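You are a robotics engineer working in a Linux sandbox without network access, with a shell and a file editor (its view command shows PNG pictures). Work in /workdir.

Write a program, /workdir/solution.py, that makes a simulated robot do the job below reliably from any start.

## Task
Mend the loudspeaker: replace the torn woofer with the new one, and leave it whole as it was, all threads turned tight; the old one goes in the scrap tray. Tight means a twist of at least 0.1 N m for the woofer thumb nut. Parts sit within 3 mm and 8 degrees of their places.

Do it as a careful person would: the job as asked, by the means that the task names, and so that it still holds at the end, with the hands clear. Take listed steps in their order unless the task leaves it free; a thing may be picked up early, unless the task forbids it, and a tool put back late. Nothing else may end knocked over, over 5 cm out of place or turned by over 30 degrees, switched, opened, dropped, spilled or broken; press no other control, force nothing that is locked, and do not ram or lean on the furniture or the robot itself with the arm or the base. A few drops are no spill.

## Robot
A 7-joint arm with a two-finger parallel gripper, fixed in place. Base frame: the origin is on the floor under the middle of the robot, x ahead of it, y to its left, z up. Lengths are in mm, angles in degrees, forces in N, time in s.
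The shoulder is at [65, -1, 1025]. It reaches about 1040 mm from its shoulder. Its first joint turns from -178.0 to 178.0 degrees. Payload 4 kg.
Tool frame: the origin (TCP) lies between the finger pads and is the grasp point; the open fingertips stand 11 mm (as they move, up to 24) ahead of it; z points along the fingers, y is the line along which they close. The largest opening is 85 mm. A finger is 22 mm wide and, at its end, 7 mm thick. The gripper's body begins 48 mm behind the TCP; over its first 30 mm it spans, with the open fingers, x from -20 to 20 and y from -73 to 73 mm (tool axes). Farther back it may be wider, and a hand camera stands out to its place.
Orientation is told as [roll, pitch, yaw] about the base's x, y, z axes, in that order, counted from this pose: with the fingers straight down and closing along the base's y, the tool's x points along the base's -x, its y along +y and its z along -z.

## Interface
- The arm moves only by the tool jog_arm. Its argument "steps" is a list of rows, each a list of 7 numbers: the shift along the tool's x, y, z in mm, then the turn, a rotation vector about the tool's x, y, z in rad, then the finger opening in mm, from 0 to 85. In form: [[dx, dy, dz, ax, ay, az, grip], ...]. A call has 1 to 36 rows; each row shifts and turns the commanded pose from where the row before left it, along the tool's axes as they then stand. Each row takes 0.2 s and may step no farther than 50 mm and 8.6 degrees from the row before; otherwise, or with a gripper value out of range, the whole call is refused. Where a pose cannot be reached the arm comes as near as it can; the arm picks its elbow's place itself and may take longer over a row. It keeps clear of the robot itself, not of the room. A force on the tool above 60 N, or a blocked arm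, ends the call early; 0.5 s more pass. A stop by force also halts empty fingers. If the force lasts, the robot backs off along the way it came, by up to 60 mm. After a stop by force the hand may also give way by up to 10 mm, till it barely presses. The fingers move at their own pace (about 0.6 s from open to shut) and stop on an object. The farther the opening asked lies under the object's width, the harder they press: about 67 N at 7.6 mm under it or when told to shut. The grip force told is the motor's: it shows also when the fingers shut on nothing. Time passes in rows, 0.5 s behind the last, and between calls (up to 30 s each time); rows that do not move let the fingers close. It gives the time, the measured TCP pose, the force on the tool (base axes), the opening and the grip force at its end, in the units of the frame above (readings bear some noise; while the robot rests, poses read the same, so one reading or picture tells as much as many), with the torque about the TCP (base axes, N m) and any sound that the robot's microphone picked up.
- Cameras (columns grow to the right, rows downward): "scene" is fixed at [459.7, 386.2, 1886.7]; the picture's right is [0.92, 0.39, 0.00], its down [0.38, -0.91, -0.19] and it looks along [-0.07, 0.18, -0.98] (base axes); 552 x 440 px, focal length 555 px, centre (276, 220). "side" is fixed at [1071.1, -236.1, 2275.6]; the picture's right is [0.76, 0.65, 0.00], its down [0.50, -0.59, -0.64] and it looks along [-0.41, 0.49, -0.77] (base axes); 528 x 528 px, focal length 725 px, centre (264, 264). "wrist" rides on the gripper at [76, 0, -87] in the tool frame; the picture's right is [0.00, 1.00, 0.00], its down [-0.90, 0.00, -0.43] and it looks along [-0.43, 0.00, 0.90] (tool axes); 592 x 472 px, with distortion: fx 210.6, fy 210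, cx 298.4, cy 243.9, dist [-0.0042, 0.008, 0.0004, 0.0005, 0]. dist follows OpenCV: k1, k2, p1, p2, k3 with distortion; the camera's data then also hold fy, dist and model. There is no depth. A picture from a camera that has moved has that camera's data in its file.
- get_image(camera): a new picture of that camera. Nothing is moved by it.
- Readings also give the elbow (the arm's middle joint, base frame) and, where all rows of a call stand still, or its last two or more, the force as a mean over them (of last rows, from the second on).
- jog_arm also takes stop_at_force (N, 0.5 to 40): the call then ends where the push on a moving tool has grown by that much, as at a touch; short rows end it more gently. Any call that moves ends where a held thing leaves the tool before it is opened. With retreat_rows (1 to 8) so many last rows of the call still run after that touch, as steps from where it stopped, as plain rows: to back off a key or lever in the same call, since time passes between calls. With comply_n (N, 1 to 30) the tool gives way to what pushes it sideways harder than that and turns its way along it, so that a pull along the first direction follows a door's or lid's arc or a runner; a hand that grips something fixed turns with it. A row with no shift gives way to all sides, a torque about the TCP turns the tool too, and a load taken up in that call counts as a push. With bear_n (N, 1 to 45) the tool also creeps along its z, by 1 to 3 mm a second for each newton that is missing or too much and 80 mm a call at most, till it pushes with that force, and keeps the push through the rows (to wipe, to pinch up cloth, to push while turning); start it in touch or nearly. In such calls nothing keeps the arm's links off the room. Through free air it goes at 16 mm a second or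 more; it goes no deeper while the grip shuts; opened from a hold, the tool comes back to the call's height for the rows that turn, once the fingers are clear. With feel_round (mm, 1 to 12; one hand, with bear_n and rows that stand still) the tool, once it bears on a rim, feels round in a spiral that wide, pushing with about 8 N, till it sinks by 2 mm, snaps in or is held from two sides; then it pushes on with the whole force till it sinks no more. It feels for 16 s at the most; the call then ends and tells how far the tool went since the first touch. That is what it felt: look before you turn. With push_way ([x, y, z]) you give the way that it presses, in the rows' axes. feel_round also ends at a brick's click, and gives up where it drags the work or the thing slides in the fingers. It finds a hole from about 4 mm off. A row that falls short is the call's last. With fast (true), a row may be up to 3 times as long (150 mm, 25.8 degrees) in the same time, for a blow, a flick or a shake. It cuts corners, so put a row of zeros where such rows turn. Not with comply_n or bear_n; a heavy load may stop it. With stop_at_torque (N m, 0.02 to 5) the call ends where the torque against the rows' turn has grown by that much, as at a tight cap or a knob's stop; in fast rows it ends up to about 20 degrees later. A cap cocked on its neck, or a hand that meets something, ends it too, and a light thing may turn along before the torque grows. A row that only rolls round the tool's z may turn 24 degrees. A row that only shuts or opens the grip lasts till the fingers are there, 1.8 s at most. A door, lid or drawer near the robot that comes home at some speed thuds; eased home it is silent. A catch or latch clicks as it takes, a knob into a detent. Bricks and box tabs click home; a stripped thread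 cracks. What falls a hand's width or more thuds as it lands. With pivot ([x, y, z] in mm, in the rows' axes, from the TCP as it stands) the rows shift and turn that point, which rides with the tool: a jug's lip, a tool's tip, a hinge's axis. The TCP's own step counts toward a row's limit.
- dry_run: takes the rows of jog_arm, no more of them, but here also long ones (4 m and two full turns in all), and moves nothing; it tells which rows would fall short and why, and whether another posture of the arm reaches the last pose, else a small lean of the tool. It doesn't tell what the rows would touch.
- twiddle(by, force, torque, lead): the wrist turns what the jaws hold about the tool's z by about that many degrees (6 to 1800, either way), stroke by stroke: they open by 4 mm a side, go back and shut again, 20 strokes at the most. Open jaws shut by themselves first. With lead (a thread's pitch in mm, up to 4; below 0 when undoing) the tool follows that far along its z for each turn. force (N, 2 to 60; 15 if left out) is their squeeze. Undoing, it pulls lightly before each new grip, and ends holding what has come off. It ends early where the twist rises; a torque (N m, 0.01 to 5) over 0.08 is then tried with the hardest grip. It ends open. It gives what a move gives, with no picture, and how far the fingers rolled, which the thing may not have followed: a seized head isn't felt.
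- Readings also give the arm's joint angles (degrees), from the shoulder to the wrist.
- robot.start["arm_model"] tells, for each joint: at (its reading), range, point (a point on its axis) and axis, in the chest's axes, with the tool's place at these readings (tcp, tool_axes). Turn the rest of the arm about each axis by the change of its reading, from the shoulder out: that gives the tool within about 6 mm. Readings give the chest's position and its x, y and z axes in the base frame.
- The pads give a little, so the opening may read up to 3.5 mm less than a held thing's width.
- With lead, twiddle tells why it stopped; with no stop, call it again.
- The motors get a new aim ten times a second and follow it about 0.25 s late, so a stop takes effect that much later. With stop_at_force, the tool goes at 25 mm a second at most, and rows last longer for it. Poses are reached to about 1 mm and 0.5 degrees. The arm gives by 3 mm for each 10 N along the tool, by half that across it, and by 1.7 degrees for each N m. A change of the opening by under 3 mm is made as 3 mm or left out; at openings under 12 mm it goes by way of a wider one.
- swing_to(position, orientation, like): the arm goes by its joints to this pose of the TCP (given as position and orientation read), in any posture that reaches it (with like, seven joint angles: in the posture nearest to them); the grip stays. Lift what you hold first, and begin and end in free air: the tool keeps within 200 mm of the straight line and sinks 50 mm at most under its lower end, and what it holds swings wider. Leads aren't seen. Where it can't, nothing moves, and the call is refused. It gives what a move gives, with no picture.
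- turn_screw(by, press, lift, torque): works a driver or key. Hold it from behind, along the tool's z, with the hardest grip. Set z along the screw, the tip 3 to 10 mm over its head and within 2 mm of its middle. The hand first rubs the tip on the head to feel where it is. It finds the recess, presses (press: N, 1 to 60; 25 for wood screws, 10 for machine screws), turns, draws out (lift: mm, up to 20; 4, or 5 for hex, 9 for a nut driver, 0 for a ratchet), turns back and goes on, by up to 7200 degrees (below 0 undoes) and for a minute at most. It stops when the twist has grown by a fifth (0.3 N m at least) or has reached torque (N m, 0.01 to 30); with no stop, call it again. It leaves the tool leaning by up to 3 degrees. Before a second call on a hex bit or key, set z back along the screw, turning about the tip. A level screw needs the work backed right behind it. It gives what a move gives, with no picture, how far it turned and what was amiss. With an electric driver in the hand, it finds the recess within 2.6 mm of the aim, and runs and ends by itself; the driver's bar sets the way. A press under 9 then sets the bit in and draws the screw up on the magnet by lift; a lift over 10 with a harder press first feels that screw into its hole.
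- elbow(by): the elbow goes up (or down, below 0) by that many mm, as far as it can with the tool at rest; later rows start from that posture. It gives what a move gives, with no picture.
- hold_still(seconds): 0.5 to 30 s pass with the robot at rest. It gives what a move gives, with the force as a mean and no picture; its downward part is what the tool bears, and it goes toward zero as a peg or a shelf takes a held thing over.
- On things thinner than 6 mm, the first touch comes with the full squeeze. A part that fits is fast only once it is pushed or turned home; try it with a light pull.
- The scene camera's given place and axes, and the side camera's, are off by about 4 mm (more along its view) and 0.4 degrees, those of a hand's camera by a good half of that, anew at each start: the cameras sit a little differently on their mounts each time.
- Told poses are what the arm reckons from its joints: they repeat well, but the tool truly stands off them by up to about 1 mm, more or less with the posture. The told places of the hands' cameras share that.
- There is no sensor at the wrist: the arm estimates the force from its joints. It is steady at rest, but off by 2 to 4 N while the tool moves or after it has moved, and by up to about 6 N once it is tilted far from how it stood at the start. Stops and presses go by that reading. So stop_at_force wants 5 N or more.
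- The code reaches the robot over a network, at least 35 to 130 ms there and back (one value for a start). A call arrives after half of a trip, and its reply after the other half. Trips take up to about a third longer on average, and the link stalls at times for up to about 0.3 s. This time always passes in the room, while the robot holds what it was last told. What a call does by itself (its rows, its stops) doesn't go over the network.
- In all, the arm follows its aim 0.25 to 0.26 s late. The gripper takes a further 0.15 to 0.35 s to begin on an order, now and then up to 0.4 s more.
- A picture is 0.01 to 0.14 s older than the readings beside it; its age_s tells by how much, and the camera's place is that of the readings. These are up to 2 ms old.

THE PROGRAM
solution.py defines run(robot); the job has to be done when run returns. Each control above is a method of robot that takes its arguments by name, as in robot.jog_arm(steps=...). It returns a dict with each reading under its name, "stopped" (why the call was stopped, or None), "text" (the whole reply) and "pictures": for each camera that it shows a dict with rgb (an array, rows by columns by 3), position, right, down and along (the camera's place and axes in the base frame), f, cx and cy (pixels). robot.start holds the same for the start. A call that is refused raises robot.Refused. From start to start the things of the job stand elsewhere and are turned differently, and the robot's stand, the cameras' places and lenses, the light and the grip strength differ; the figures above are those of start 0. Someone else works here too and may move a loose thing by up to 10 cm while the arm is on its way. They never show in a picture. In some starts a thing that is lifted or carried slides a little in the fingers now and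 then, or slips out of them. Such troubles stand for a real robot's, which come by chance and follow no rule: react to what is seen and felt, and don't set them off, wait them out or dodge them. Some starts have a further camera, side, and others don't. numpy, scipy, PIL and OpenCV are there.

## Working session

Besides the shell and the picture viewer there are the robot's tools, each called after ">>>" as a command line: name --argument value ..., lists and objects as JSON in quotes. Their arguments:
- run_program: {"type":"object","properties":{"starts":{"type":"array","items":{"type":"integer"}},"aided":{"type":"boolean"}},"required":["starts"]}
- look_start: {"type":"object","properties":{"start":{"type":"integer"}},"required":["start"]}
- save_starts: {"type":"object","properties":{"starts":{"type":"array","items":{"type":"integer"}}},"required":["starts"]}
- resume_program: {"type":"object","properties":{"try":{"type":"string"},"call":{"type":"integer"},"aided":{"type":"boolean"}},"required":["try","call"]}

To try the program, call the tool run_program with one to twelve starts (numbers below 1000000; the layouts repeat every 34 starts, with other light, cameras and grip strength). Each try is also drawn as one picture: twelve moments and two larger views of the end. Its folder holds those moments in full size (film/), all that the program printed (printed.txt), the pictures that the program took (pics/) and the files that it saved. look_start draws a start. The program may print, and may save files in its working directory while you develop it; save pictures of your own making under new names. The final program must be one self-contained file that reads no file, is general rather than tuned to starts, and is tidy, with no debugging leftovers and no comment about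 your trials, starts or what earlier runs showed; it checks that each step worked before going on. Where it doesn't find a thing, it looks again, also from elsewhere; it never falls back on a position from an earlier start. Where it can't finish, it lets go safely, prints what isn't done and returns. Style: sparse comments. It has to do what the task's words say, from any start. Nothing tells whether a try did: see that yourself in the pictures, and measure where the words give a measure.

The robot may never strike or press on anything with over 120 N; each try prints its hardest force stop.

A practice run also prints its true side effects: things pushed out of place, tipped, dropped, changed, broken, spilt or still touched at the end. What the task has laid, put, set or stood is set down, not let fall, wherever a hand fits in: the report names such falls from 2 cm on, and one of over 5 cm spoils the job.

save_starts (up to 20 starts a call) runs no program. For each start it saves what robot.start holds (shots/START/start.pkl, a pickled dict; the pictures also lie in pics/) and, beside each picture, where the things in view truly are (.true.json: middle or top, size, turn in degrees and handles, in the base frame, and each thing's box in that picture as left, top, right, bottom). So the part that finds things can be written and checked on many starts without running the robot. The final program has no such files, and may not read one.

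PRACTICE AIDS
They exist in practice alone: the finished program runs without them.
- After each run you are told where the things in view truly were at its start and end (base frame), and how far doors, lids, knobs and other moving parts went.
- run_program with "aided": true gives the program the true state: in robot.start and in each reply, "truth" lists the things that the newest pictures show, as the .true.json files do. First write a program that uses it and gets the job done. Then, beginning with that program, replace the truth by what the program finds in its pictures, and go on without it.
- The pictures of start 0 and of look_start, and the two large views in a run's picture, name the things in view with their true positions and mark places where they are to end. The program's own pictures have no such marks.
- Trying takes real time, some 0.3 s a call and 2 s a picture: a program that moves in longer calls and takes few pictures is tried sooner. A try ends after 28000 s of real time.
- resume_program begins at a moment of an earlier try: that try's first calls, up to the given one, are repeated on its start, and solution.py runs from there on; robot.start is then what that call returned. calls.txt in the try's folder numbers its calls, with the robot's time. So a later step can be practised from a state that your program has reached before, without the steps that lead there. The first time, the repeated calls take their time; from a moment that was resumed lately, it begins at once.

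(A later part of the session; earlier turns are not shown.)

```bash
cd /workdir && wc -l src/*.py && cat src/b_arm.py
```

```text
  343 src/a_vision.py
  151 src/b_arm.py
  528 src/c_job.py
 1022 total


# ---------------------------------------------------------------- the arm

class Trouble(Exception):
    """A step did not work."""


class Dropped(Trouble):
    """What the fingers held is gone."""


FLIP = np.array([[0, 1, 0, 0], [1, 0, 0, 0], [0, 0, -1, 0], [0, 0, 0, 1]], float)


class Arm:
    def __init__(self, robot):
        self.robot, self.grip = robot, 85.0
        self.holding, self.snapped = None, False
        self.mount = np.zeros(6)
        self.read(robot.start)
        self.aim = self.hand
        self.lens = between(self.hand, camera_pose(robot.start['pictures']['wrist']))
        model = robot.start['arm_model']
        shoulder, elbow, wrist = (np.array(model['point'][i]) for i in (1, 3, 5))
        self.shoulder = np.add(robot.start['chest position'], [*model['point'][0][:2], shoulder[2]])
        self.span = np.linalg.norm(elbow - shoulder) + np.linalg.norm(wrist - elbow)
        self.length = np.linalg.norm(wrist - model['tcp'])

    def read(self, reply):
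        self.reply, self.gap, self.roll = reply, reply['finger_gap'], reply['joint angles'][6]
        self.hand = pose(*reply['position'])
        self.hand[:3, :3] = Rotation.from_euler('xyz', reply['orientation'], degrees=True).as_matrix()
        self.hand = self.hand @ pose(yaw=90)
        self.snapped |= any('heard' in line and 'snap' in line for line in reply['text'].splitlines())
        if self.holding and ('left the tool' in reply['text'] or self.gap < self.holding - 3):
            self.holding, self.aim = None, self.hand
            raise Dropped('it slipped out of the fingers')
        return reply

    def order(self, name, **arguments):
        try:
            return self.read(getattr(self.robot, name)(**arguments))
        except self.robot.Refused as refusal:
            self.aim = self.hand
            raise Trouble(f'the robot refused: {refusal}') from refusal

    def call(self, name, **arguments):
        reply = self.order(name, **arguments)
        self.aim = self.hand
        return reply

    def look(self):
        self.call('hold_still', seconds=0.5)
        view = View(self.robot.get_image(camera='wrist')['pictures']['wrist'], self.hand, self.lens, self.gap)
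        view.camera = view.mounted(self.mount)
        return view

    def bearing(self, T):
        x, y = T[:2, 3] - self.shoulder[:2]
        return np.degrees(np.arctan2(y, x))

    def slack(self, T):
        """How much farther than to T the arm could stretch."""
        return self.span - np.linalg.norm(apply(T, [0, 0, self.length]) - self.shoulder)

    def within_reach(self, T):
        inward = self.shoulder[:2] - T[:2, 3]
        while self.slack(T) < 8:
            T = shifted(T, *(4 * inward / np.linalg.norm(inward)))
        return T

    def rows(self, start, goal, step, angle=8.4):
        """Rows along the straight line, turning the way that keeps the last joint off its stops."""
        (*p, yaw, tilt), (*q, end_yaw, end_tilt) = parts(start), parts(goal)
        swing = wrap(self.bearing(goal) - self.bearing(start))
        turn = wrap(self.roll + end_yaw - yaw - swing) - self.roll + swing
        n = int(max(apart(start, goal) / step, (abs(turn) + np.linalg.norm(end_tilt - tilt)) / angle)) + 1
        way = [pose(*(p + f * np.subtract(q, p)), yaw + f * turn, tilt + f * (end_tilt - tilt))
               for f in np.linspace(0, 1, n + 1)]
        steps = [FLIP @ between(A, B) @ FLIP for A, B in zip(way, way[1:])]
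        return [[*D[:3, 3], *Rotation.from_matrix(D[:3, :3]).as_rotvec(), self.grip] for D in steps]

    def reaches(self, goal):
        steps = np.array(self.rows(self.aim, goal, 100, 20), float).tolist()
        return self.slack(goal) > 8 and 'fall short' not in self.robot.dry_run(steps=steps)['text']

    def jog(self, rows, **options):
        """Runs the rows; true if they were cut short."""
        for i in range(0, len(rows), 36):
            reply = self.order('jog_arm', steps=np.array(rows[i:i + 36], float).tolist(), **options)
            if reply['stopped'] or 'out of reach' in reply['text']:
                self.aim = self.hand
                return True
        return False

    def move(self, goal, grip=None, step=45.0):
        if grip in (None, self.grip) and np.allclose(goal, self.aim, atol=1e-3):
            return
        self.grip = self.grip if grip is None else grip
        rows, self.aim = self.rows(self.aim, goal, step), goal
        if self.jog(rows) and apart(self.hand, goal) > 5:
            raise Trouble('the arm was stopped on its way')

    def rise(self, z):
        if self.aim[2, 3] < z - 1:
            upright = self.aim if slant(self.aim) < 30 else pose(*parts(self.aim)[:4])
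            self.move(self.within_reach(at_height(upright, z)))

    def trim(self, tolerance=0.4):
        """Works off what is left between the aim and the hand, coming to it from above each time."""
        still = [[0, 0, 0, 0, 0, 0, self.grip]] * 2
        self.jog(still)
        for gain in (1.0, 0.7, 0.7, 0.5, 0.5):
            *miss, yaw, tilt = parts(between(self.hand, self.aim))
            if max(np.hypot(*miss[:2]), abs(miss[2]) / 3, abs(yaw), np.linalg.norm(tilt) / 2) < tolerance:
                break
            goal = self.hand @ pose(*gain * np.array([*miss, yaw]), gain * tilt)
            above = goal @ pose(z=2.9)
            self.jog(self.rows(self.hand, above, 45) + self.rows(above, goal, 1) + still)

    def touch(self, goal, force=7.0, step=1.5):
        """Goes toward goal until something pushes back; true if something did."""
        rows, self.aim = self.rows(self.aim, goal, step), goal
        cut = self.jog(rows, stop_at_force=force)
        if cut and not self.reply['stopped'] and apart(self.hand, goal) > 5:
            raise Trouble('the arm does not reach')
        return bool(self.reply['stopped'])

    def bear(self, force, rows=3, **options):
        return self.call('jog_arm', steps=[[0, 0, 0, 0, 0, 0, self.grip]] * rows, bear_n=force, **options)

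    def fingers(self, opening):
        self.grip = opening
        self.jog([[0, 0, 0, 0, 0, 0, opening]])

    def stroke(self, degrees, grip, lift=0.0, before=0.0, after=0.0, **options):
        """Sets the fingers and turns the hand about its own axis, anticlockwise seen from above."""
        n = int(abs(degrees) / 25.5) + 1
        rows = [[0, 0, -before, 0, 0, 0, self.grip]] * bool(before) + [[0, 0, 0, 0, 0, 0, grip]]
        rows += [[0, 0, -lift / n, 0, 0, -np.radians(degrees) / n, grip]] * n
        rows += [[0, 0, -after, 0, 0, 0, grip]] * bool(after)
        self.grip, self.aim = grip, self.aim @ pose(z=before + lift + after, yaw=degrees)
        return self.jog(rows, fast=True, **options)

    def swing(self, bearing, yaw):
        """Goes by the joints to a high pose in that direction, elbow up."""
        a = np.radians(bearing)
        place = self.shoulder + [430 * np.cos(a), 430 * np.sin(a), 95]
        self.call('swing_to', position=place.tolist(), orientation=[0, 0, float(wrap(yaw - 90))],
                  like=[float(bearing), 15, 0, 75, 0, 90, float(wrap(90 - bearing + yaw))])
```

```bash
cd /workdir && sed -n 1,420p src/c_job.py
```

```text
# ---------------------------------------------------------------- the job

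# period: the turn after which it looks the same; grip: the TCP's height in its frame;
# lift: its height over the speaker when carried; leaning: the most at which it can be taken as it lies
Part = namedtuple('Part', 'name model period grip width opening lift leaning', defaults=[0] * 5)
THE_GUARD = Part('guard', GUARD, 180, 45, 8, 26, 28, 65)
OLD_WOOFER = Part('old woofer', FLANGE, 90, 19, 22, 38, 75, 25)
NEW_WOOFER = Part('new woofer', np.vstack([FLANGE, CONE]), 90, 19, 22, 38, 75, 25)
THE_NUT = Part('nut', NUT, 0, 32, 17.2, 26, 20, 22)
THE_TRAY = Part('tray', TRAY, 90)
THE_SPEAKER = Part('loudspeaker', SPEAKER, 360)

SPEAKER_TOP = 859.0
BOARD, TRAY_FLOOR, MAGNET, PLUG = -100.0, -96.0, 50.0, 3.0
FLANGE_TOP, SOCKET_TOP, THREAD_START, STUD_TOP = 3.0, 5.0, 9.0, 16.0
CABINET_MIDDLE, CABINET_HALF, SPARE_PLACE = (40, 0), (140, 95), (130, -55)
CLEAR = 95.0
PITCH, STROKE, TIGHT = 0.8, 300.0, (0.25, 0.17)
LEAD = PITCH * STROKE / 360


class Job:
    def __init__(self, robot):
        self.robot, self.arm = robot, Arm(robot)
        self.speaker = self.guard = self.new_woofer = None
        self.nuts = {c: pose(STUD * c[0], STUD * c[1], FLANGE_TOP) for c in CORNERS}
        # the part being moved: where it was last seen, where it can be put back, how it sits in the hand
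        self.part = self.seen = self.home = self.held = None
        self.trouble = None

    def at(self, x=0.0, y=0.0, z=0.0, yaw=0.0):
        return self.speaker @ pose(x, y, z, yaw)

    def local(self, T):
        return between(self.speaker, T)[:3, 3]

    def nearest_stud(self, T):
        return self.at(*np.copysign(STUD, self.local(T)[:2]))

    def on_stud(self, T):
        return self.part is THE_NUT and apart(at_height(T, SPEAKER_TOP), self.nearest_stud(T)) < 7

    def go(self, goal, grip=None):
        """Takes the hand up, across and down."""
        arm = self.arm
        if apart(arm.aim, goal) < 20 and slant(between(arm.aim, goal)) < 8:
            return arm.move(goal, grip)
        top = max(SPEAKER_TOP + CLEAR, goal[2, 3])
        arm.rise(top)
        arm.move(arm.within_reach(at_height(goal, top)), grip)
        if goal[2, 3] < top and arm.touch(goal, 15, 10):
            arm.rise(top)
            raise Trouble('something is in the way of the hand')

    def view_from(self, x, y, z, yaw=0.0, back=25):
        arm = self.arm
        if arm.holding:
            z, back = max(z, CLEAR), 70
        self.go(arm.within_reach(self.at(x, y, z, yaw) @ pose(y=-back)), None if arm.holding else 85)
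        view = arm.look()
        if arm.holding:
            view.hide(apply(view.hand @ self.held, self.part.model[:, :3]))
        return view

    # ------------------------------------------------------------ finding things

    def find_speaker(self):
        arm, whole = self.arm, np.vstack([GUARD, PANEL, TWEETER])
        views = [View(p) for name, p in self.robot.start['pictures'].items() if name != 'wrist']
        for bearing in wrap(arm.bearing(arm.hand) + np.array([-50, 50, -100, 100, 0, 0])):
            places = grid([*arm.shoulder[:2], SPEAKER_TOP], 850, 6)
            found = []
            for view in views:
                uv = view.project(places)
                seen = places[((uv > 0) & (uv < view.clear.shape[::-1])).all(1)]
                found += [fit([view], whole, T, reach=4) for T in
                          search([view], whole, [pose(yaw=a) for a in range(0, 360, 6)], seen, 3.5, 4)]
            self.speaker, share = max(found, key=lambda f: f[1])
            with suppress(Trouble):
                if share > 0.5:
                    arm.swing(arm.bearing(self.speaker), parts(self.speaker)[3])
                    view = self.view_from(0, 0, 190)
                    turns = [pose(yaw=parts(self.speaker)[3] + a) for a in (-4, 0, 4, 180)]
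                    T = search([view], whole, turns, grid(self.speaker[:3, 3], 110, 3), 3)[0]
                    T, share = fit([view], whole, T, FREE)
                    self.speaker = pose(*T[:2, 3], SPEAKER_TOP, parts(T)[3])
                    if share > 0.45 and self.calibrate(np.vstack([GUARD, TWEETER]), 95, 70):
                        return
            with suppress(Trouble):
                arm.rise(arm.shoulder[2] + 95)
                arm.swing(bearing, bearing - 90)
            views = [arm.look(), View(self.robot.get_image(camera='scene')['pictures']['scene'])]
        raise Trouble('the loudspeaker was not found')

    def calibrate(self, model, height, turn):
        """Measures the speaker and the wrist camera's mount together, from three sides."""
        views = [self.view_from(0, 0, height, yaw) for yaw in (turn, -turn, 0)]
        mount = self.arm.mount.copy()
        speaker, share = fit(views, model, self.speaker, reach=10, mount=mount)
        if share > 0.55:
            self.speaker, self.arm.mount = speaker, mount
        return share > 0.55

    def track_speaker(self):
        for _ in range(2):
            speaker, share = fit([self.view_from(0, 0, 75)], SPEAKER, self.speaker, reach=6)
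            if share > 0.45:
                self.speaker = speaker
                return
            self.speaker = self.find(THE_SPEAKER, self.speaker)

    def spot(self, part, views, near, radius):
        """The best match for a part that stands about level, at the height of near."""
        turns = [pose(yaw=a) for a in range(0, part.period, 4)]
        leeway = (50, 50, 5, 2, 2, 20) if part is THE_GUARD else LEVEL
        starts = [near] + search(views, part.model, turns, grid(near[:3, 3], radius, 4), 3, 5)
        found = [fit(views, part.model, T, leeway, 8) for T in starts]
        return max(found, key=lambda f: f[1] + 0.03 * (apart(f[0], near) < 8))

    def spot_fallen(self, part, views, near, radius):
        tilts = [(t * np.cos(a), t * np.sin(a)) for t in range(0, 75, 12)
                 for a in np.linspace(0, 2 * np.pi, max(t // 3, 1), endpoint=False)]
        leaning = [pose(yaw=parts(near)[3] + a, tilt=t) @ pose(z=-part.model[0, 2])
                   for a in range(-45, 45, 9) for t in tilts]
        on_side = [pose(yaw=a) @ pose(tilt=(56, 0)) for a in range(0, 360, 6)]
        centre = [*near[:2, 3], SPEAKER_TOP]
        starts = search(views, part.model, leaning, grid(centre, radius, 9, range(-72, 72, 12)), 6, 25)
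        if part is not THE_GUARD:
            starts += search(views, part.model, on_side, grid(centre, radius, 4, (BOARD + 54, 52)), 3, 12)
        found = [fit(views, part.model, T, FREE, 10) for T in starts]
        found = [f for f in found if apply(f[0], part.model[:, :3])[:, 2].min() > SPEAKER_TOP + BOARD - 15]
        return max(found + [self.spot(part, views, near, radius)], key=lambda f: f[1])

    def spot_nut(self, part, views, near, radius):
        for view in views:
            for T in self.nuts.values():
                view.hide(apply(self.speaker @ T, np.vstack(NUT_BODY) * [1.2, 1.2, 1.05]))
            view.hide(apply(self.new_woofer, ring(0, 0, 9, 49, 24)[:, :3]))
        places = grid([*self.local(near)[:2], 0], radius, 3)
        places[(np.abs(places[:, :2] - CABINET_MIDDLE) > CABINET_HALF).any(1), 2] = BOARD
        return fit_loose_nut(views, apply(self.speaker, places))

    def find(self, part, near, radius=130, fallen=False):
        """Looks for the part from two or three sides, and again from higher up if it does not show."""
        spot = self.spot_nut if part is THE_NUT else self.spot_fallen if fallen else self.spot
        height = 60 if part is THE_NUT else 160 if fallen else max(self.local(near)[2] + 110, 45)
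        sides = (110, -110, 0) if fallen or part is THE_NUT else (0, 80)
        for higher in (0, 50, 100):
            views = [self.view_from(*self.local(near)[:2], height + higher, yaw) for yaw in sides]
            T, share = spot(part, views, near, radius + higher / 2)
            if share > 0.4:
                return T
        raise Trouble(f'the {part.name} was not found')

    def facing(self, T):
        """Of the poses in which the part looks the same, the one that suits the fingers best."""
        yaw = parts(between(self.speaker, T))[3]
        if self.part is not THE_NUT:
            return T @ pose(yaw=wrap(yaw, self.part.period) - yaw)
        x, y, _ = self.local(T) - self.local(self.nearest_stud(T))
        return self.at(*self.local(T), 0 if self.on_stud(T) else wrap(np.degrees(np.arctan2(-x, y)), 180))

    def locate(self, grasp):
        """Brings the hand over the part, wherever it has got to."""
        arm, part = self.arm, self.part
        lost = fallen = self.trouble is not None
        for _ in range(8):
            if lost:
                try:
                    self.seen = self.find(part, self.seen, fallen=fallen)
                except Trouble:
                    self.seen = self.find(part, self.seen, fallen=True)
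            T, toppled = self.facing(self.seen), slant(self.seen) > part.leaning
            with self.attempt():
                if toppled:
                    self.stand_up()
                else:
                    self.go(arm.within_reach(T @ grasp @ pose(z=34)), part.opening)
            if toppled or self.trouble:
                lost = fallen = True
                continue
            now, share = fit([arm.look()], part.model, T)
            if share > 0.4:
                self.seen, lost = now, False
                if apart(T, now) < 4:
                    return
            elif lost:
                return
            else:
                lost = True
        raise Trouble(f'the {part.name} cannot be got at')

    # ------------------------------------------------------------ handling things

    def close_on(self, goal):
        arm, part = self.arm, self.part
        self.go(goal @ pose(z=20), part.opening)
        arm.trim(0.6)
        if not arm.touch(goal, 12, 4) or apart(arm.hand, goal) < 4:
            arm.fingers(10 if part is THE_NUT else 0)
            if abs(arm.gap - part.width) < 3:
                arm.holding, self.held = arm.gap, between(arm.hand, self.seen)
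                return
            arm.fingers(part.opening)
        arm.move(goal @ pose(z=34))
        raise Trouble(f'the {part.name} could not be gripped')

    def take(self, grasp):
        arm = self.arm
        if self.on_stud(self.seen):
            return self.undo()
        self.seen = self.facing(self.seen)
        propped = self.part is THE_GUARD and slant(self.seen) > 8
        self.close_on(self.seen @ grasp @ pose(z=8 * propped))
        self.held[0, 3] = 0
        start = arm.aim
        if arm.touch(shifted(start, z=20), 40, 2.5):
            arm.move(start)
            self.release()
            raise Trouble(f'the {self.part.name} is stuck')

    def stand_up(self):
        """Takes a part that lies on its side or head and sets it down upright, or else handier."""
        arm, part, T = self.arm, self.part, self.seen
        middle, reach = (15, 19) if part is THE_NUT else (PLUG, 15)
        tilt, outward = slant(T), arm.bearing(self.home) - 90
        heading = np.degrees(np.arctan2(-T[0, 2], T[1, 2])) if tilt < 160 else outward - 70
        centre = pose(*apply(T, [0, 0, middle]), heading)
        self.seen = centre @ pose(tilt=(-tilt, 0)) @ pose(z=-middle)
        for lean, flip in ((32, 0), (22, 0), (12, 0), (0, 0), (0, 180)):
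            goal = centre @ pose(tilt=(-lean, 0)) @ pose(z=reach + lean / 10, yaw=flip)
            at_home = pose(*self.home[:3, 3], outward) @ between(self.seen, goal)
            if arm.slack(at_home) > 20 and arm.reaches(goal @ pose(z=34)):
                break
        self.go(goal @ pose(z=34), part.opening)
        self.close_on(goal)
        places = [pose(*self.home[:3, 3], outward + a) for a in (55, -55, 30, -30, 75, -75, 0)]
        if part is THE_NUT:
            lying = pose(*self.at(130, -55, 9)[:3, 3], outward - 70) @ pose(tilt=(-90, 0)) @ pose(z=-middle)
            places = [lying] if flip or tilt - lean > 65 else places + [lying]
        place = next((place for place in places if arm.reaches(self.holding_at(place))), None)
        if place is None:
            self.release()
            raise Trouble(f'the {part.name} cannot be stood up')
        top = SPEAKER_TOP + part.lift + 30
        self.carry(at_height(arm.aim @ self.held, top), at_height(place, top))
        self.set_down(place)

    def check_grip(self):
        """Measures how the part sits in the fingers; gives how far it has shifted there."""
        view = self.arm.look()
        leeway = (1, 4, 1e-3, 1e-3, 1e-3, 1e-3) if self.part is THE_NUT else (0.5, 4, 3, 3, 0.5, 2)
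        shifts = [(0, 0), (0, -6), (0, 6)] + [(-38, 0), (38, 0)] * (self.part is THE_GUARD)
        starts = [view.hand @ self.held @ pose(*shift) for shift in shifts]
        T, share = max((fit([view], self.part.model, T, leeway, 8) for T in starts), key=lambda f: f[1])
        if share < 0.35:
            raise Trouble(f'the {self.part.name} sits askew in the fingers')
        before, self.held = self.held, between(view.hand, T)
        return apart(before, self.held)

    def holding_at(self, T):
        return T @ np.linalg.inv(self.held)

    def carry(self, *way, step=30.0):
        for T in way:
            self.arm.move(self.arm.within_reach(self.holding_at(T)), step=step)

    def haul(self, place):
        """Lifts the held part clear of the speaker and takes it over the place."""
        T, top = self.arm.aim @ self.held, SPEAKER_TOP + self.part.lift
        if self.part is THE_NUT:
            place = pose(*place[:3, 3], parts(T)[3])
            top += 14 * (apart(T, at_height(place, T[2, 3])) > 45)
        step = 10 if self.part is THE_NUT else 30
        self.carry(at_height(T, top + slant(T) * (slant(T) > 8)), at_height(place, top), step=step)
        return place

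    def height(self):
        """Of the held part over the speaker's top."""
        return self.local(self.arm.hand @ self.held)[2]

    def release(self):
        arm = self.arm
        self.seen, arm.holding = arm.hand @ self.held, None
        arm.fingers(self.part.opening)
        arm.move(arm.within_reach(arm.aim @ pose(z=34)))

    def set_down(self, place, doubt=9.0):
        """Lets go of the part where it touches down; not if it meets something well above the place."""
        arm = self.arm
        goal = arm.within_reach(self.holding_at(place))
        if arm.touch(shifted(goal, z=doubt), 12, 5) and self.height() > self.local(place)[2] + doubt + 2:
            return False
        arm.touch(shifted(goal, z=-doubt - 4))
        self.release()
        return True

    @contextmanager
    def attempt(self):
        """Notes what goes wrong within it, and leaves the hand empty."""
        self.trouble = None
        try:
            yield
        except Trouble as trouble:
            self.trouble = trouble
            if isinstance(trouble, Dropped):
                self.seen = self.arm.hand @ self.held
        if self.arm.holding:
            self.put_back()

    def put_back(self):
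        arm = self.arm
        with suppress(Trouble):
            if self.set_down(self.haul(self.home)):
                return
        self.seen = arm.hand @ self.held
        with suppress(Dropped):
            if arm.holding:
                arm.touch(shifted(arm.aim, z=-200), 10, 5)
                self.release()

    def seat(self, place, rim, bottom):
        """Lowers the held part into or over its counterpart, which it meets at the height rim."""
        arm, place = self.arm, self.haul(place)
        for _ in range(3):
            if self.check_grip() > 1.5 and self.part is THE_NUT:
                break
            if self.part.lift > rim + 30:
                arm.touch(self.holding_at(shifted(place, z=rim + 12)), 15, 5)
                self.check_grip()
            self.carry(shifted(place, z=rim + 2), step=10)
            arm.trim()
            arm.touch(self.holding_at(shifted(place, z=bottom - 4)), step=1.0)
            if self.height() > bottom + 2.5:
                arm.bear(8, feel_round=4)
            if self.height() < bottom + 2.5:
                return
            arm.move(shifted(arm.aim, z=rim + 5 - self.height()), step=5)
        raise Trouble(f'the {self.part.name} does not go into place')

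    def bring(self, part, T, home, deliver, tolerance, grasp=None):
        """Takes the part from T, delivers it and looks whether it is there; starts over if it is not."""
        self.part, self.seen, self.home, self.trouble = part, T, home, None
        grasp = pose(z=part.grip) if grasp is None else grasp
        self.locate(grasp)
        for _ in range(7):
            with self.attempt():
                self.take(grasp)
                self.seen = place = deliver()
            cause = self.trouble
            self.locate(grasp)
            if cause is None and apart(self.seen, place) < tolerance:
                return self.seen
        raise Trouble(cause or f'the {part.name} does not stay in place')

    # ------------------------------------------------------------ threads

    def around_nut(self, z, roll, tolerance=0.6):
        """Puts the open fingers around the nut on its stud, with the last joint at roll."""
        arm = self.arm
        arm.fingers(25)
        arm.move(pose(*self.nearest_stud(arm.hand)[:2, 3], SPEAKER_TOP + z, parts(arm.hand)[3] + roll - arm.roll))
        arm.trim(tolerance)

    def undo(self):
        """Turns the nut in strokes, each ended by a light pull, until it comes along."""
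        arm, z, pull = self.arm, 36.5, 3.5
        self.around_nut(z + 20, -STROKE / 2, 2)
        self.around_nut(z, -STROKE / 2)
        for stroke in range(18):
            start, lift = self.local(arm.hand)[2], LEAD * (stroke < 8)
            arm.stroke(STROKE, 13 if stroke % 10 else 9, lift, after=pull)
            if abs(arm.gap - THE_NUT.width) > 3:
                break
            if self.local(arm.hand)[2] - start > lift + 0.55 * pull:
                arm.aim = at_height(arm.aim, arm.hand[2, 3])
                arm.holding, self.held = arm.gap, pose(z=THREAD_START - start - lift)
                return
            arm.stroke(-STROKE, 25, z - start, before=-pull)
            z += lift
        arm.fingers(25)
        raise Trouble('a nut does not come off')

    def tighten(self):
        """Runs the seated nut down with a light grip, then turns it until it twice takes the full twist."""
        arm, z = self.arm, THREAD_START + THE_NUT.grip
        arm.holding = None
        stopped = arm.stroke(-STROKE / 2 - arm.roll, 15, -1, stop_at_torque=0.4)
        self.around_nut(z, STROKE / 2)
        for _ in range(8):
            start = self.local(arm.hand)[2]
            if stopped or arm.stroke(-STROKE, 15, -LEAD, stop_at_torque=0.4):
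                break
            z = max(z - LEAD, 37)
            arm.stroke(STROKE, 25, z - start + LEAD)
        held = 0
        for torque in np.linspace(*TIGHT, 9).tolist():
            if not held:
                self.around_nut(38, 0)
            reply = arm.call('twiddle', by=90 if held else 720, lead=PITCH, torque=torque)
            arm.grip = 26
            held = held + 1 if 'rose to the torque' in reply['text'] else 0
            if held == 2:
                return
        raise Trouble('a nut does not get tight')

    # ------------------------------------------------------------ the steps

    def remove_guard(self):
        self.new_woofer = self.find(NEW_WOOFER, self.at(-220, 0, BOARD + MAGNET), 170)
        x, y, _ = self.local(self.new_woofer)
        x = min(-390, x - 81 - np.sqrt(max(115 ** 2 - max(y - 30, 0) ** 2, 0)))

        def deliver():
            for place in (self.at(max(x - dx, -580), -55, BOARD - 4.5) for dx in (0, 60, 120)):
                self.haul(self.at(-195) if self.local(self.arm.hand)[0] > -195 else place)
                self.carry(at_height(place, SPEAKER_TOP - 25))
                if self.set_down(place):
```

```bash
cd /workdir && sed -n 420,530p src/c_job.py; cat dev/build.sh; cat dev/inj.py dev/x3.py dev/x4.py; cat dev/tail.py
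```

```text
                if self.set_down(place):
                    return place
            raise Trouble('there is no room for the guard')

        self.guard = self.bring(THE_GUARD, self.speaker, self.at(x, -55, BOARD - 4.5), deliver, 60)
        if not self.calibrate(SPEAKER, 75, 120):
            self.track_speaker()

    def move_nut(self, corner, deliver, tolerance):
        self.track_speaker()
        T = self.speaker @ self.nuts.pop(corner)
        T = self.bring(THE_NUT, T, self.at(79 * corner[0], 42 * corner[1]), deliver, tolerance)
        self.nuts[corner] = between(self.speaker, T)

    def remove_nut(self, corner):
        def deliver():
            if not self.set_down(self.haul(self.home), 5):
                raise Trouble('there is no room for a nut')
            return self.home

        self.move_nut(corner, deliver, 6)

    def scrap_woofer(self):
        arm = self.arm
        tray = self.find(THE_TRAY, self.at(290, 0, TRAY_FLOOR))
        toward_tray = wrap(arm.bearing(tray) - 90 - parts(self.speaker)[3])
        for lean in range(0, 29, 4):
            grasp = pose(z=PLUG, yaw=toward_tray) @ pose(tilt=(lean, 0)) @ pose(z=OLD_WOOFER.grip - PLUG)
            if arm.slack(self.at(*self.local(tray)[:2], OLD_WOOFER.lift) @ grasp) > 25:
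                break

        def inside():
            return self.at(*self.local(tray)[:2], TRAY_FLOOR + MAGNET)

        def deliver():
            nonlocal tray
            for _ in range(3):
                done = self.set_down(self.haul(inside()))
                if not done:
                    self.haul(arm.aim @ self.held)
                tray = self.find(THE_TRAY, tray)
                if done:
                    return inside()
            raise Trouble('there is no room in the tray')

        self.bring(OLD_WOOFER, self.speaker, inside(), deliver, 50, grasp)

    def fit_woofer(self):
        def deliver():
            self.seat(self.speaker, STUD_TOP, 0)
            self.release()
            return self.speaker

        self.track_speaker()
        self.new_woofer = self.find(NEW_WOOFER, self.new_woofer)
        self.new_woofer = self.bring(NEW_WOOFER, self.new_woofer, self.at(-210, 0, BOARD + MAGNET), deliver, 3)

    def fit_nut(self, corner):
        def deliver():
            stud = self.at(STUD * corner[0], STUD * corner[1])
            self.seat(stud, STUD_TOP, THREAD_START)
            self.tighten()
            return shifted(stud, z=FLANGE_TOP)

        self.move_nut(corner, deliver, 3)

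    def fit_guard(self):
        arm = self.arm

        def deliver():
            arm.snapped = False
            self.seat(self.speaker, SOCKET_TOP, 0)
            for force in (20, 33, 45):
                if not arm.snapped:
                    arm.bear(force, 8)
            if not arm.snapped:
                arm.move(shifted(arm.aim, z=-3), step=0.5)
            arm.bear(2, 5)
            if not arm.snapped:
                raise Trouble('the guard does not snap in')
            self.release()
            return self.speaker

        self.track_speaker()
        self.guard = self.find(THE_GUARD, self.guard)
        self.bring(THE_GUARD, self.guard, self.guard, deliver, 3)

    def steps(self):
        order = [(-1, -1), (1, 1), (-1, 1), (1, -1)]
        return ([('finding the loudspeaker', self.find_speaker), ('taking the guard off', self.remove_guard)]
                + [(f'undoing nut {i}', partial(self.remove_nut, c)) for i, c in enumerate(order, 1)]
                + [('scrapping the old woofer', self.scrap_woofer), ('fitting the new woofer', self.fit_woofer)]
                + [(f'tightening nut {i}', partial(self.fit_nut, c)) for i, c in enumerate(order, 1)]
                + [('fitting the guard', self.fit_guard)])


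def run(robot):
    job = Job(robot)
    steps = job.steps()
    for i, (_, step) in enumerate(steps):
        try:
            step()
        except Trouble as trouble:
            print(f'Stopped, {trouble}. Not done:', ', '.join(name for name, _ in steps[i:]))
            break
    else:
        print('The loudspeaker is mended.')
    with suppress(Trouble):
        job.arm.rise(SPEAKER_TOP + 150)
#!/bin/bash
# build.sh [final | extra files...]
cd /workdir
cat src/a_vision.py src/b_arm.py src/c_job.py > solution.py
if [ "$1" != final ]; then cat dev/tail.py "$@" >> solution.py; fi
python3 -c "import ast;ast.parse(open('solution.py').read())" && wc -l solution.py


# experiment: slips injected after a random carried distance
_rng = np.random.default_rng(int(np.random.SeedSequence().entropy % 1000000))
_ARM = {'left': None, 'plan': {}}
_jog0 = Arm.jog
def _jog(self, rows, **options):
    if self.holding and _ARM['left'] is not None and not options.get('fast'):
        c = np.cumsum([np.linalg.norm(r[:3]) for r in rows])
        if c[-1] > _ARM['left']:
            j = _J['job']; k = int(np.searchsorted(c, _ARM['left'])); _ARM['left'] = None
            rows = [list(r) for r in rows[:k + 2]]; opening = j.part.opening + 12
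            for r in rows[max(k - 1, 0):]: r[6] = opening
            self.holding = None; self.grip = opening
            _jog0(self, rows, **options); self.aim = self.hand
            _log('INJECT', j.part.name, _sh(self.hand @ j.held))
            raise Dropped('injected')
        _ARM['left'] -= c[-1]
    return _jog0(self, rows, **options)
Arm.jog = _jog
_take0 = Job.take
def _take(self, grasp):
    plan = _ARM['plan'].get(self.part.name)
    _ARM['left'] = _rng.uniform(*plan.pop(0)) if plan else None
    return _take0(self, grasp)
Job.take = _take
def _run0(robot):
    job = Job(robot); job.find_speaker(); job.remove_guard()
    cs = [(-1, int(_rng.choice([-1, 1]))), (1, int(_rng.choice([-1, 1])))]
    _rng.shuffle(cs); res = []
    for c in cs:
        c = tuple(c); job.remove_nut(c)
        for i in range(5):
            _ARM['plan'] = {'nut': [(24, 58)]}
            def deliver():
                job.haul(job.at(STUD * c[0], STUD * c[1]))
                job.set_down(job.haul(job.home), 5); return job.home
            _log('> trial', c, i)
            try: job.move_nut(c, deliver, 6); res.append('ok')
            except Trouble as e:
                res.append('FAILED %s' % e); break
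        if job.arm.holding: break
    print(res)
def _run0(robot):
    job = Job(robot)
    _ARM['plan'] = {'old woofer': [(30, 430)], 'new woofer': [(60, 380), (100, 340)]}
    for name, step in job.steps()[:8]:
        try: step()
        except Trouble as e:
            print('FAILED', name, e)
            if name != 'scrapping the old woofer' or job.arm.holding or job.local(job.seen)[0] < 200: return
    print('done')


# ======== development harness (not part of the program) ========
import pickle as _pk, traceback as _tb, functools as _ft
_LOG = open('log.txt', 'w', buffering=1)
_J = {'job': None, 'n': 0}
def _log(*a): _LOG.write(' '.join(str(x) for x in a) + '\n')
_STD = ('time_s','position','orientation','force','ft_torque','finger_gap','finger_force','joint angles','elbow','chest','joints allow','mean force')
def _sh(T, rel=True):
    j = _J['job']
    if rel and j is not None and j.speaker is not None: T = between(j.speaker, T)
    p = parts(T); return '(%.1f %.1f %.1f y%.1f t%.1f,%.1f)' % (*p[:4], *p[4])
def _fmt(x):
    if isinstance(x, np.ndarray) and x.shape == (4, 4): return _sh(x)
    if isinstance(x, Part): return x.name
    if isinstance(x, np.ndarray): return 'arr%d' % len(x) if x.size > 8 else str(np.round(x, 2))
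    if isinstance(x, (tuple, list)): return '[' + ' '.join(_fmt(y) for y in x[:6]) + ']'
    if isinstance(x, (float, np.floating)): return '%.2f' % x
    if isinstance(x, View): return 'v%s' % getattr(x, 'n', '')
    return str(x)[:40]
class _Proxy:
    def __init__(s, r): s.r, s.start, s.Refused = r, r.start, r.Refused
    def __getattr__(s, name):
        def f(**kw):
            _J['n'] += 1
            try: rep = getattr(s.r, name)(**kw)
            except s.r.Refused as e:
                _log('  #%d' % _J['n'], name, 'REFUSED', e); raise
            if name == 'dry_run': _log('  #%d dry' % _J['n'], rep['text'][:200].replace('\n', ' ')); return rep
            if name == 'get_image': H = _J['job'].arm.hand
            else: H = pose(*rep['position']); H[:3, :3] = Rotation.from_euler('xyz', rep['orientation'], degrees=True).as_matrix(); H = H @ pose(yaw=90)
            ex = [x[:150] for x in rep['text'].split('\n') if not x.startswith(_STD)]
            o = ' '.join('%s=%s' % (k, _fmt(v)) for k, v in kw.items() if k != 'steps')
            j = _J['job']
            if name == 'get_image':
                _log('  #%d' % _J['n'], 'PIC', kw['camera'])
                if j is not None:
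                    p = dict(rep['pictures'][kw['camera']]); p['jpg'] = cv2.imencode('.png', p.pop('rgb')[..., ::-1])[1]
                    p.update(hand=H, lens=j.arm.lens, gap=j.arm.gap, mount=j.arm.mount.copy(), speaker=j.speaker, truth=rep.get('truth'))
                    _pk.dump(p, open('v%d.pkl' % _J['n'], 'wb'))
                    if rep.get('truth') and j.speaker is not None:
                        _log('     truth', ' '.join('%s%s/%d' % (t['name'].split()[0][:3] if 'nut' not in t['name'] else 'nut', tuple(int(round(c)) for c in apply(np.linalg.inv(j.speaker), t['centre'])), t['tilt']) for t in rep['truth'] if 'centre' in t and 'tilt' in t and any(w in t['name'] for w in ('woofer', 'guard', 'tray'))).replace(', ', ','))
            else:
                _log('  #%d' % _J['n'], name[:3], len(kw.get('steps', [])), o, 't%.0f' % rep['time_s'], _sh(H), 'F', rep['force'], 'Tz', rep['ft_torque'][2], 'gap', rep['finger_gap'], rep['finger_force'], 'j7', rep['joint angles'][6], 'ez%d' % rep['elbow'][2], ex or '')
            return rep
        return f
def _wrap(f, name, pre):
    @_ft.wraps(f)
    def g(*a, **k):
        args = ' '.join(_fmt(x) for x in a if not isinstance(x, (Job, Arm)))
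        if pre:
            _log('>', name, args, '#%d' % _J['n'])
            if _J['job'] is not None: _pk.dump({k: v for k, v in vars(_J['job']).items() if k not in ('robot', 'arm', 'part', 'trouble')} | {'arm': {k: v for k, v in vars(_J['job'].arm).items() if k not in ('robot', 'reply')}}, open('state%d.pkl' % _J['n'], 'wb'))
        try: r = f(*a, **k)
        except Trouble as e:
            _log('! ', name, type(e).__name__, e); raise
        if r is not None or not pre: _log('   =', name, args if not pre else '', '->', _fmt(r), ('mount ' + _fmt(k['mount'])) if 'mount' in k else '', 'held ' + _sh(_J['job'].held, False) if name in ('check_grip', 'take') else 'seen ' + _sh(_J['job'].seen) if name == 'locate' else '')
        return r
    return g
_STEPS = ('find_speaker', 'remove_guard', 'remove_nut', 'scrap_woofer', 'fit_woofer', 'fit_nut', 'fit_guard')
for _n in _STEPS: setattr(Job, _n, _wrap(getattr(Job, _n), _n, True))
for _n in ('calibrate', 'track_speaker', 'spot', 'spot_fallen', 'spot_nut', 'find', 'take', 'check_grip', 'set_down', 'seat', 'stand_up', 'locate', 'undo', 'tighten', 'put_back', 'bring'):
    if hasattr(Job, _n): setattr(Job, _n, _wrap(getattr(Job, _n), _n, False))
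_fit0 = fit
def fit(views, model, start, *a, **k):
    r = _fit0(views, model, start, *a, **k)
    _log('     fit', len(views), 'views', len(model), _sh(r[0]), 'q%.2f' % r[1], ('mount ' + _fmt(k['mount'])) if 'mount' in k else '')
    return r
_init0 = Job.__init__
def _init(self, robot):
    _init0(self, robot); _J['job'] = self
Job.__init__ = _init
_run0 = run
def run(robot):
    try: _run0(_Proxy(robot))
    except Exception: _log(_tb.format_exc()); print(_tb.format_exc()[-600:])
```

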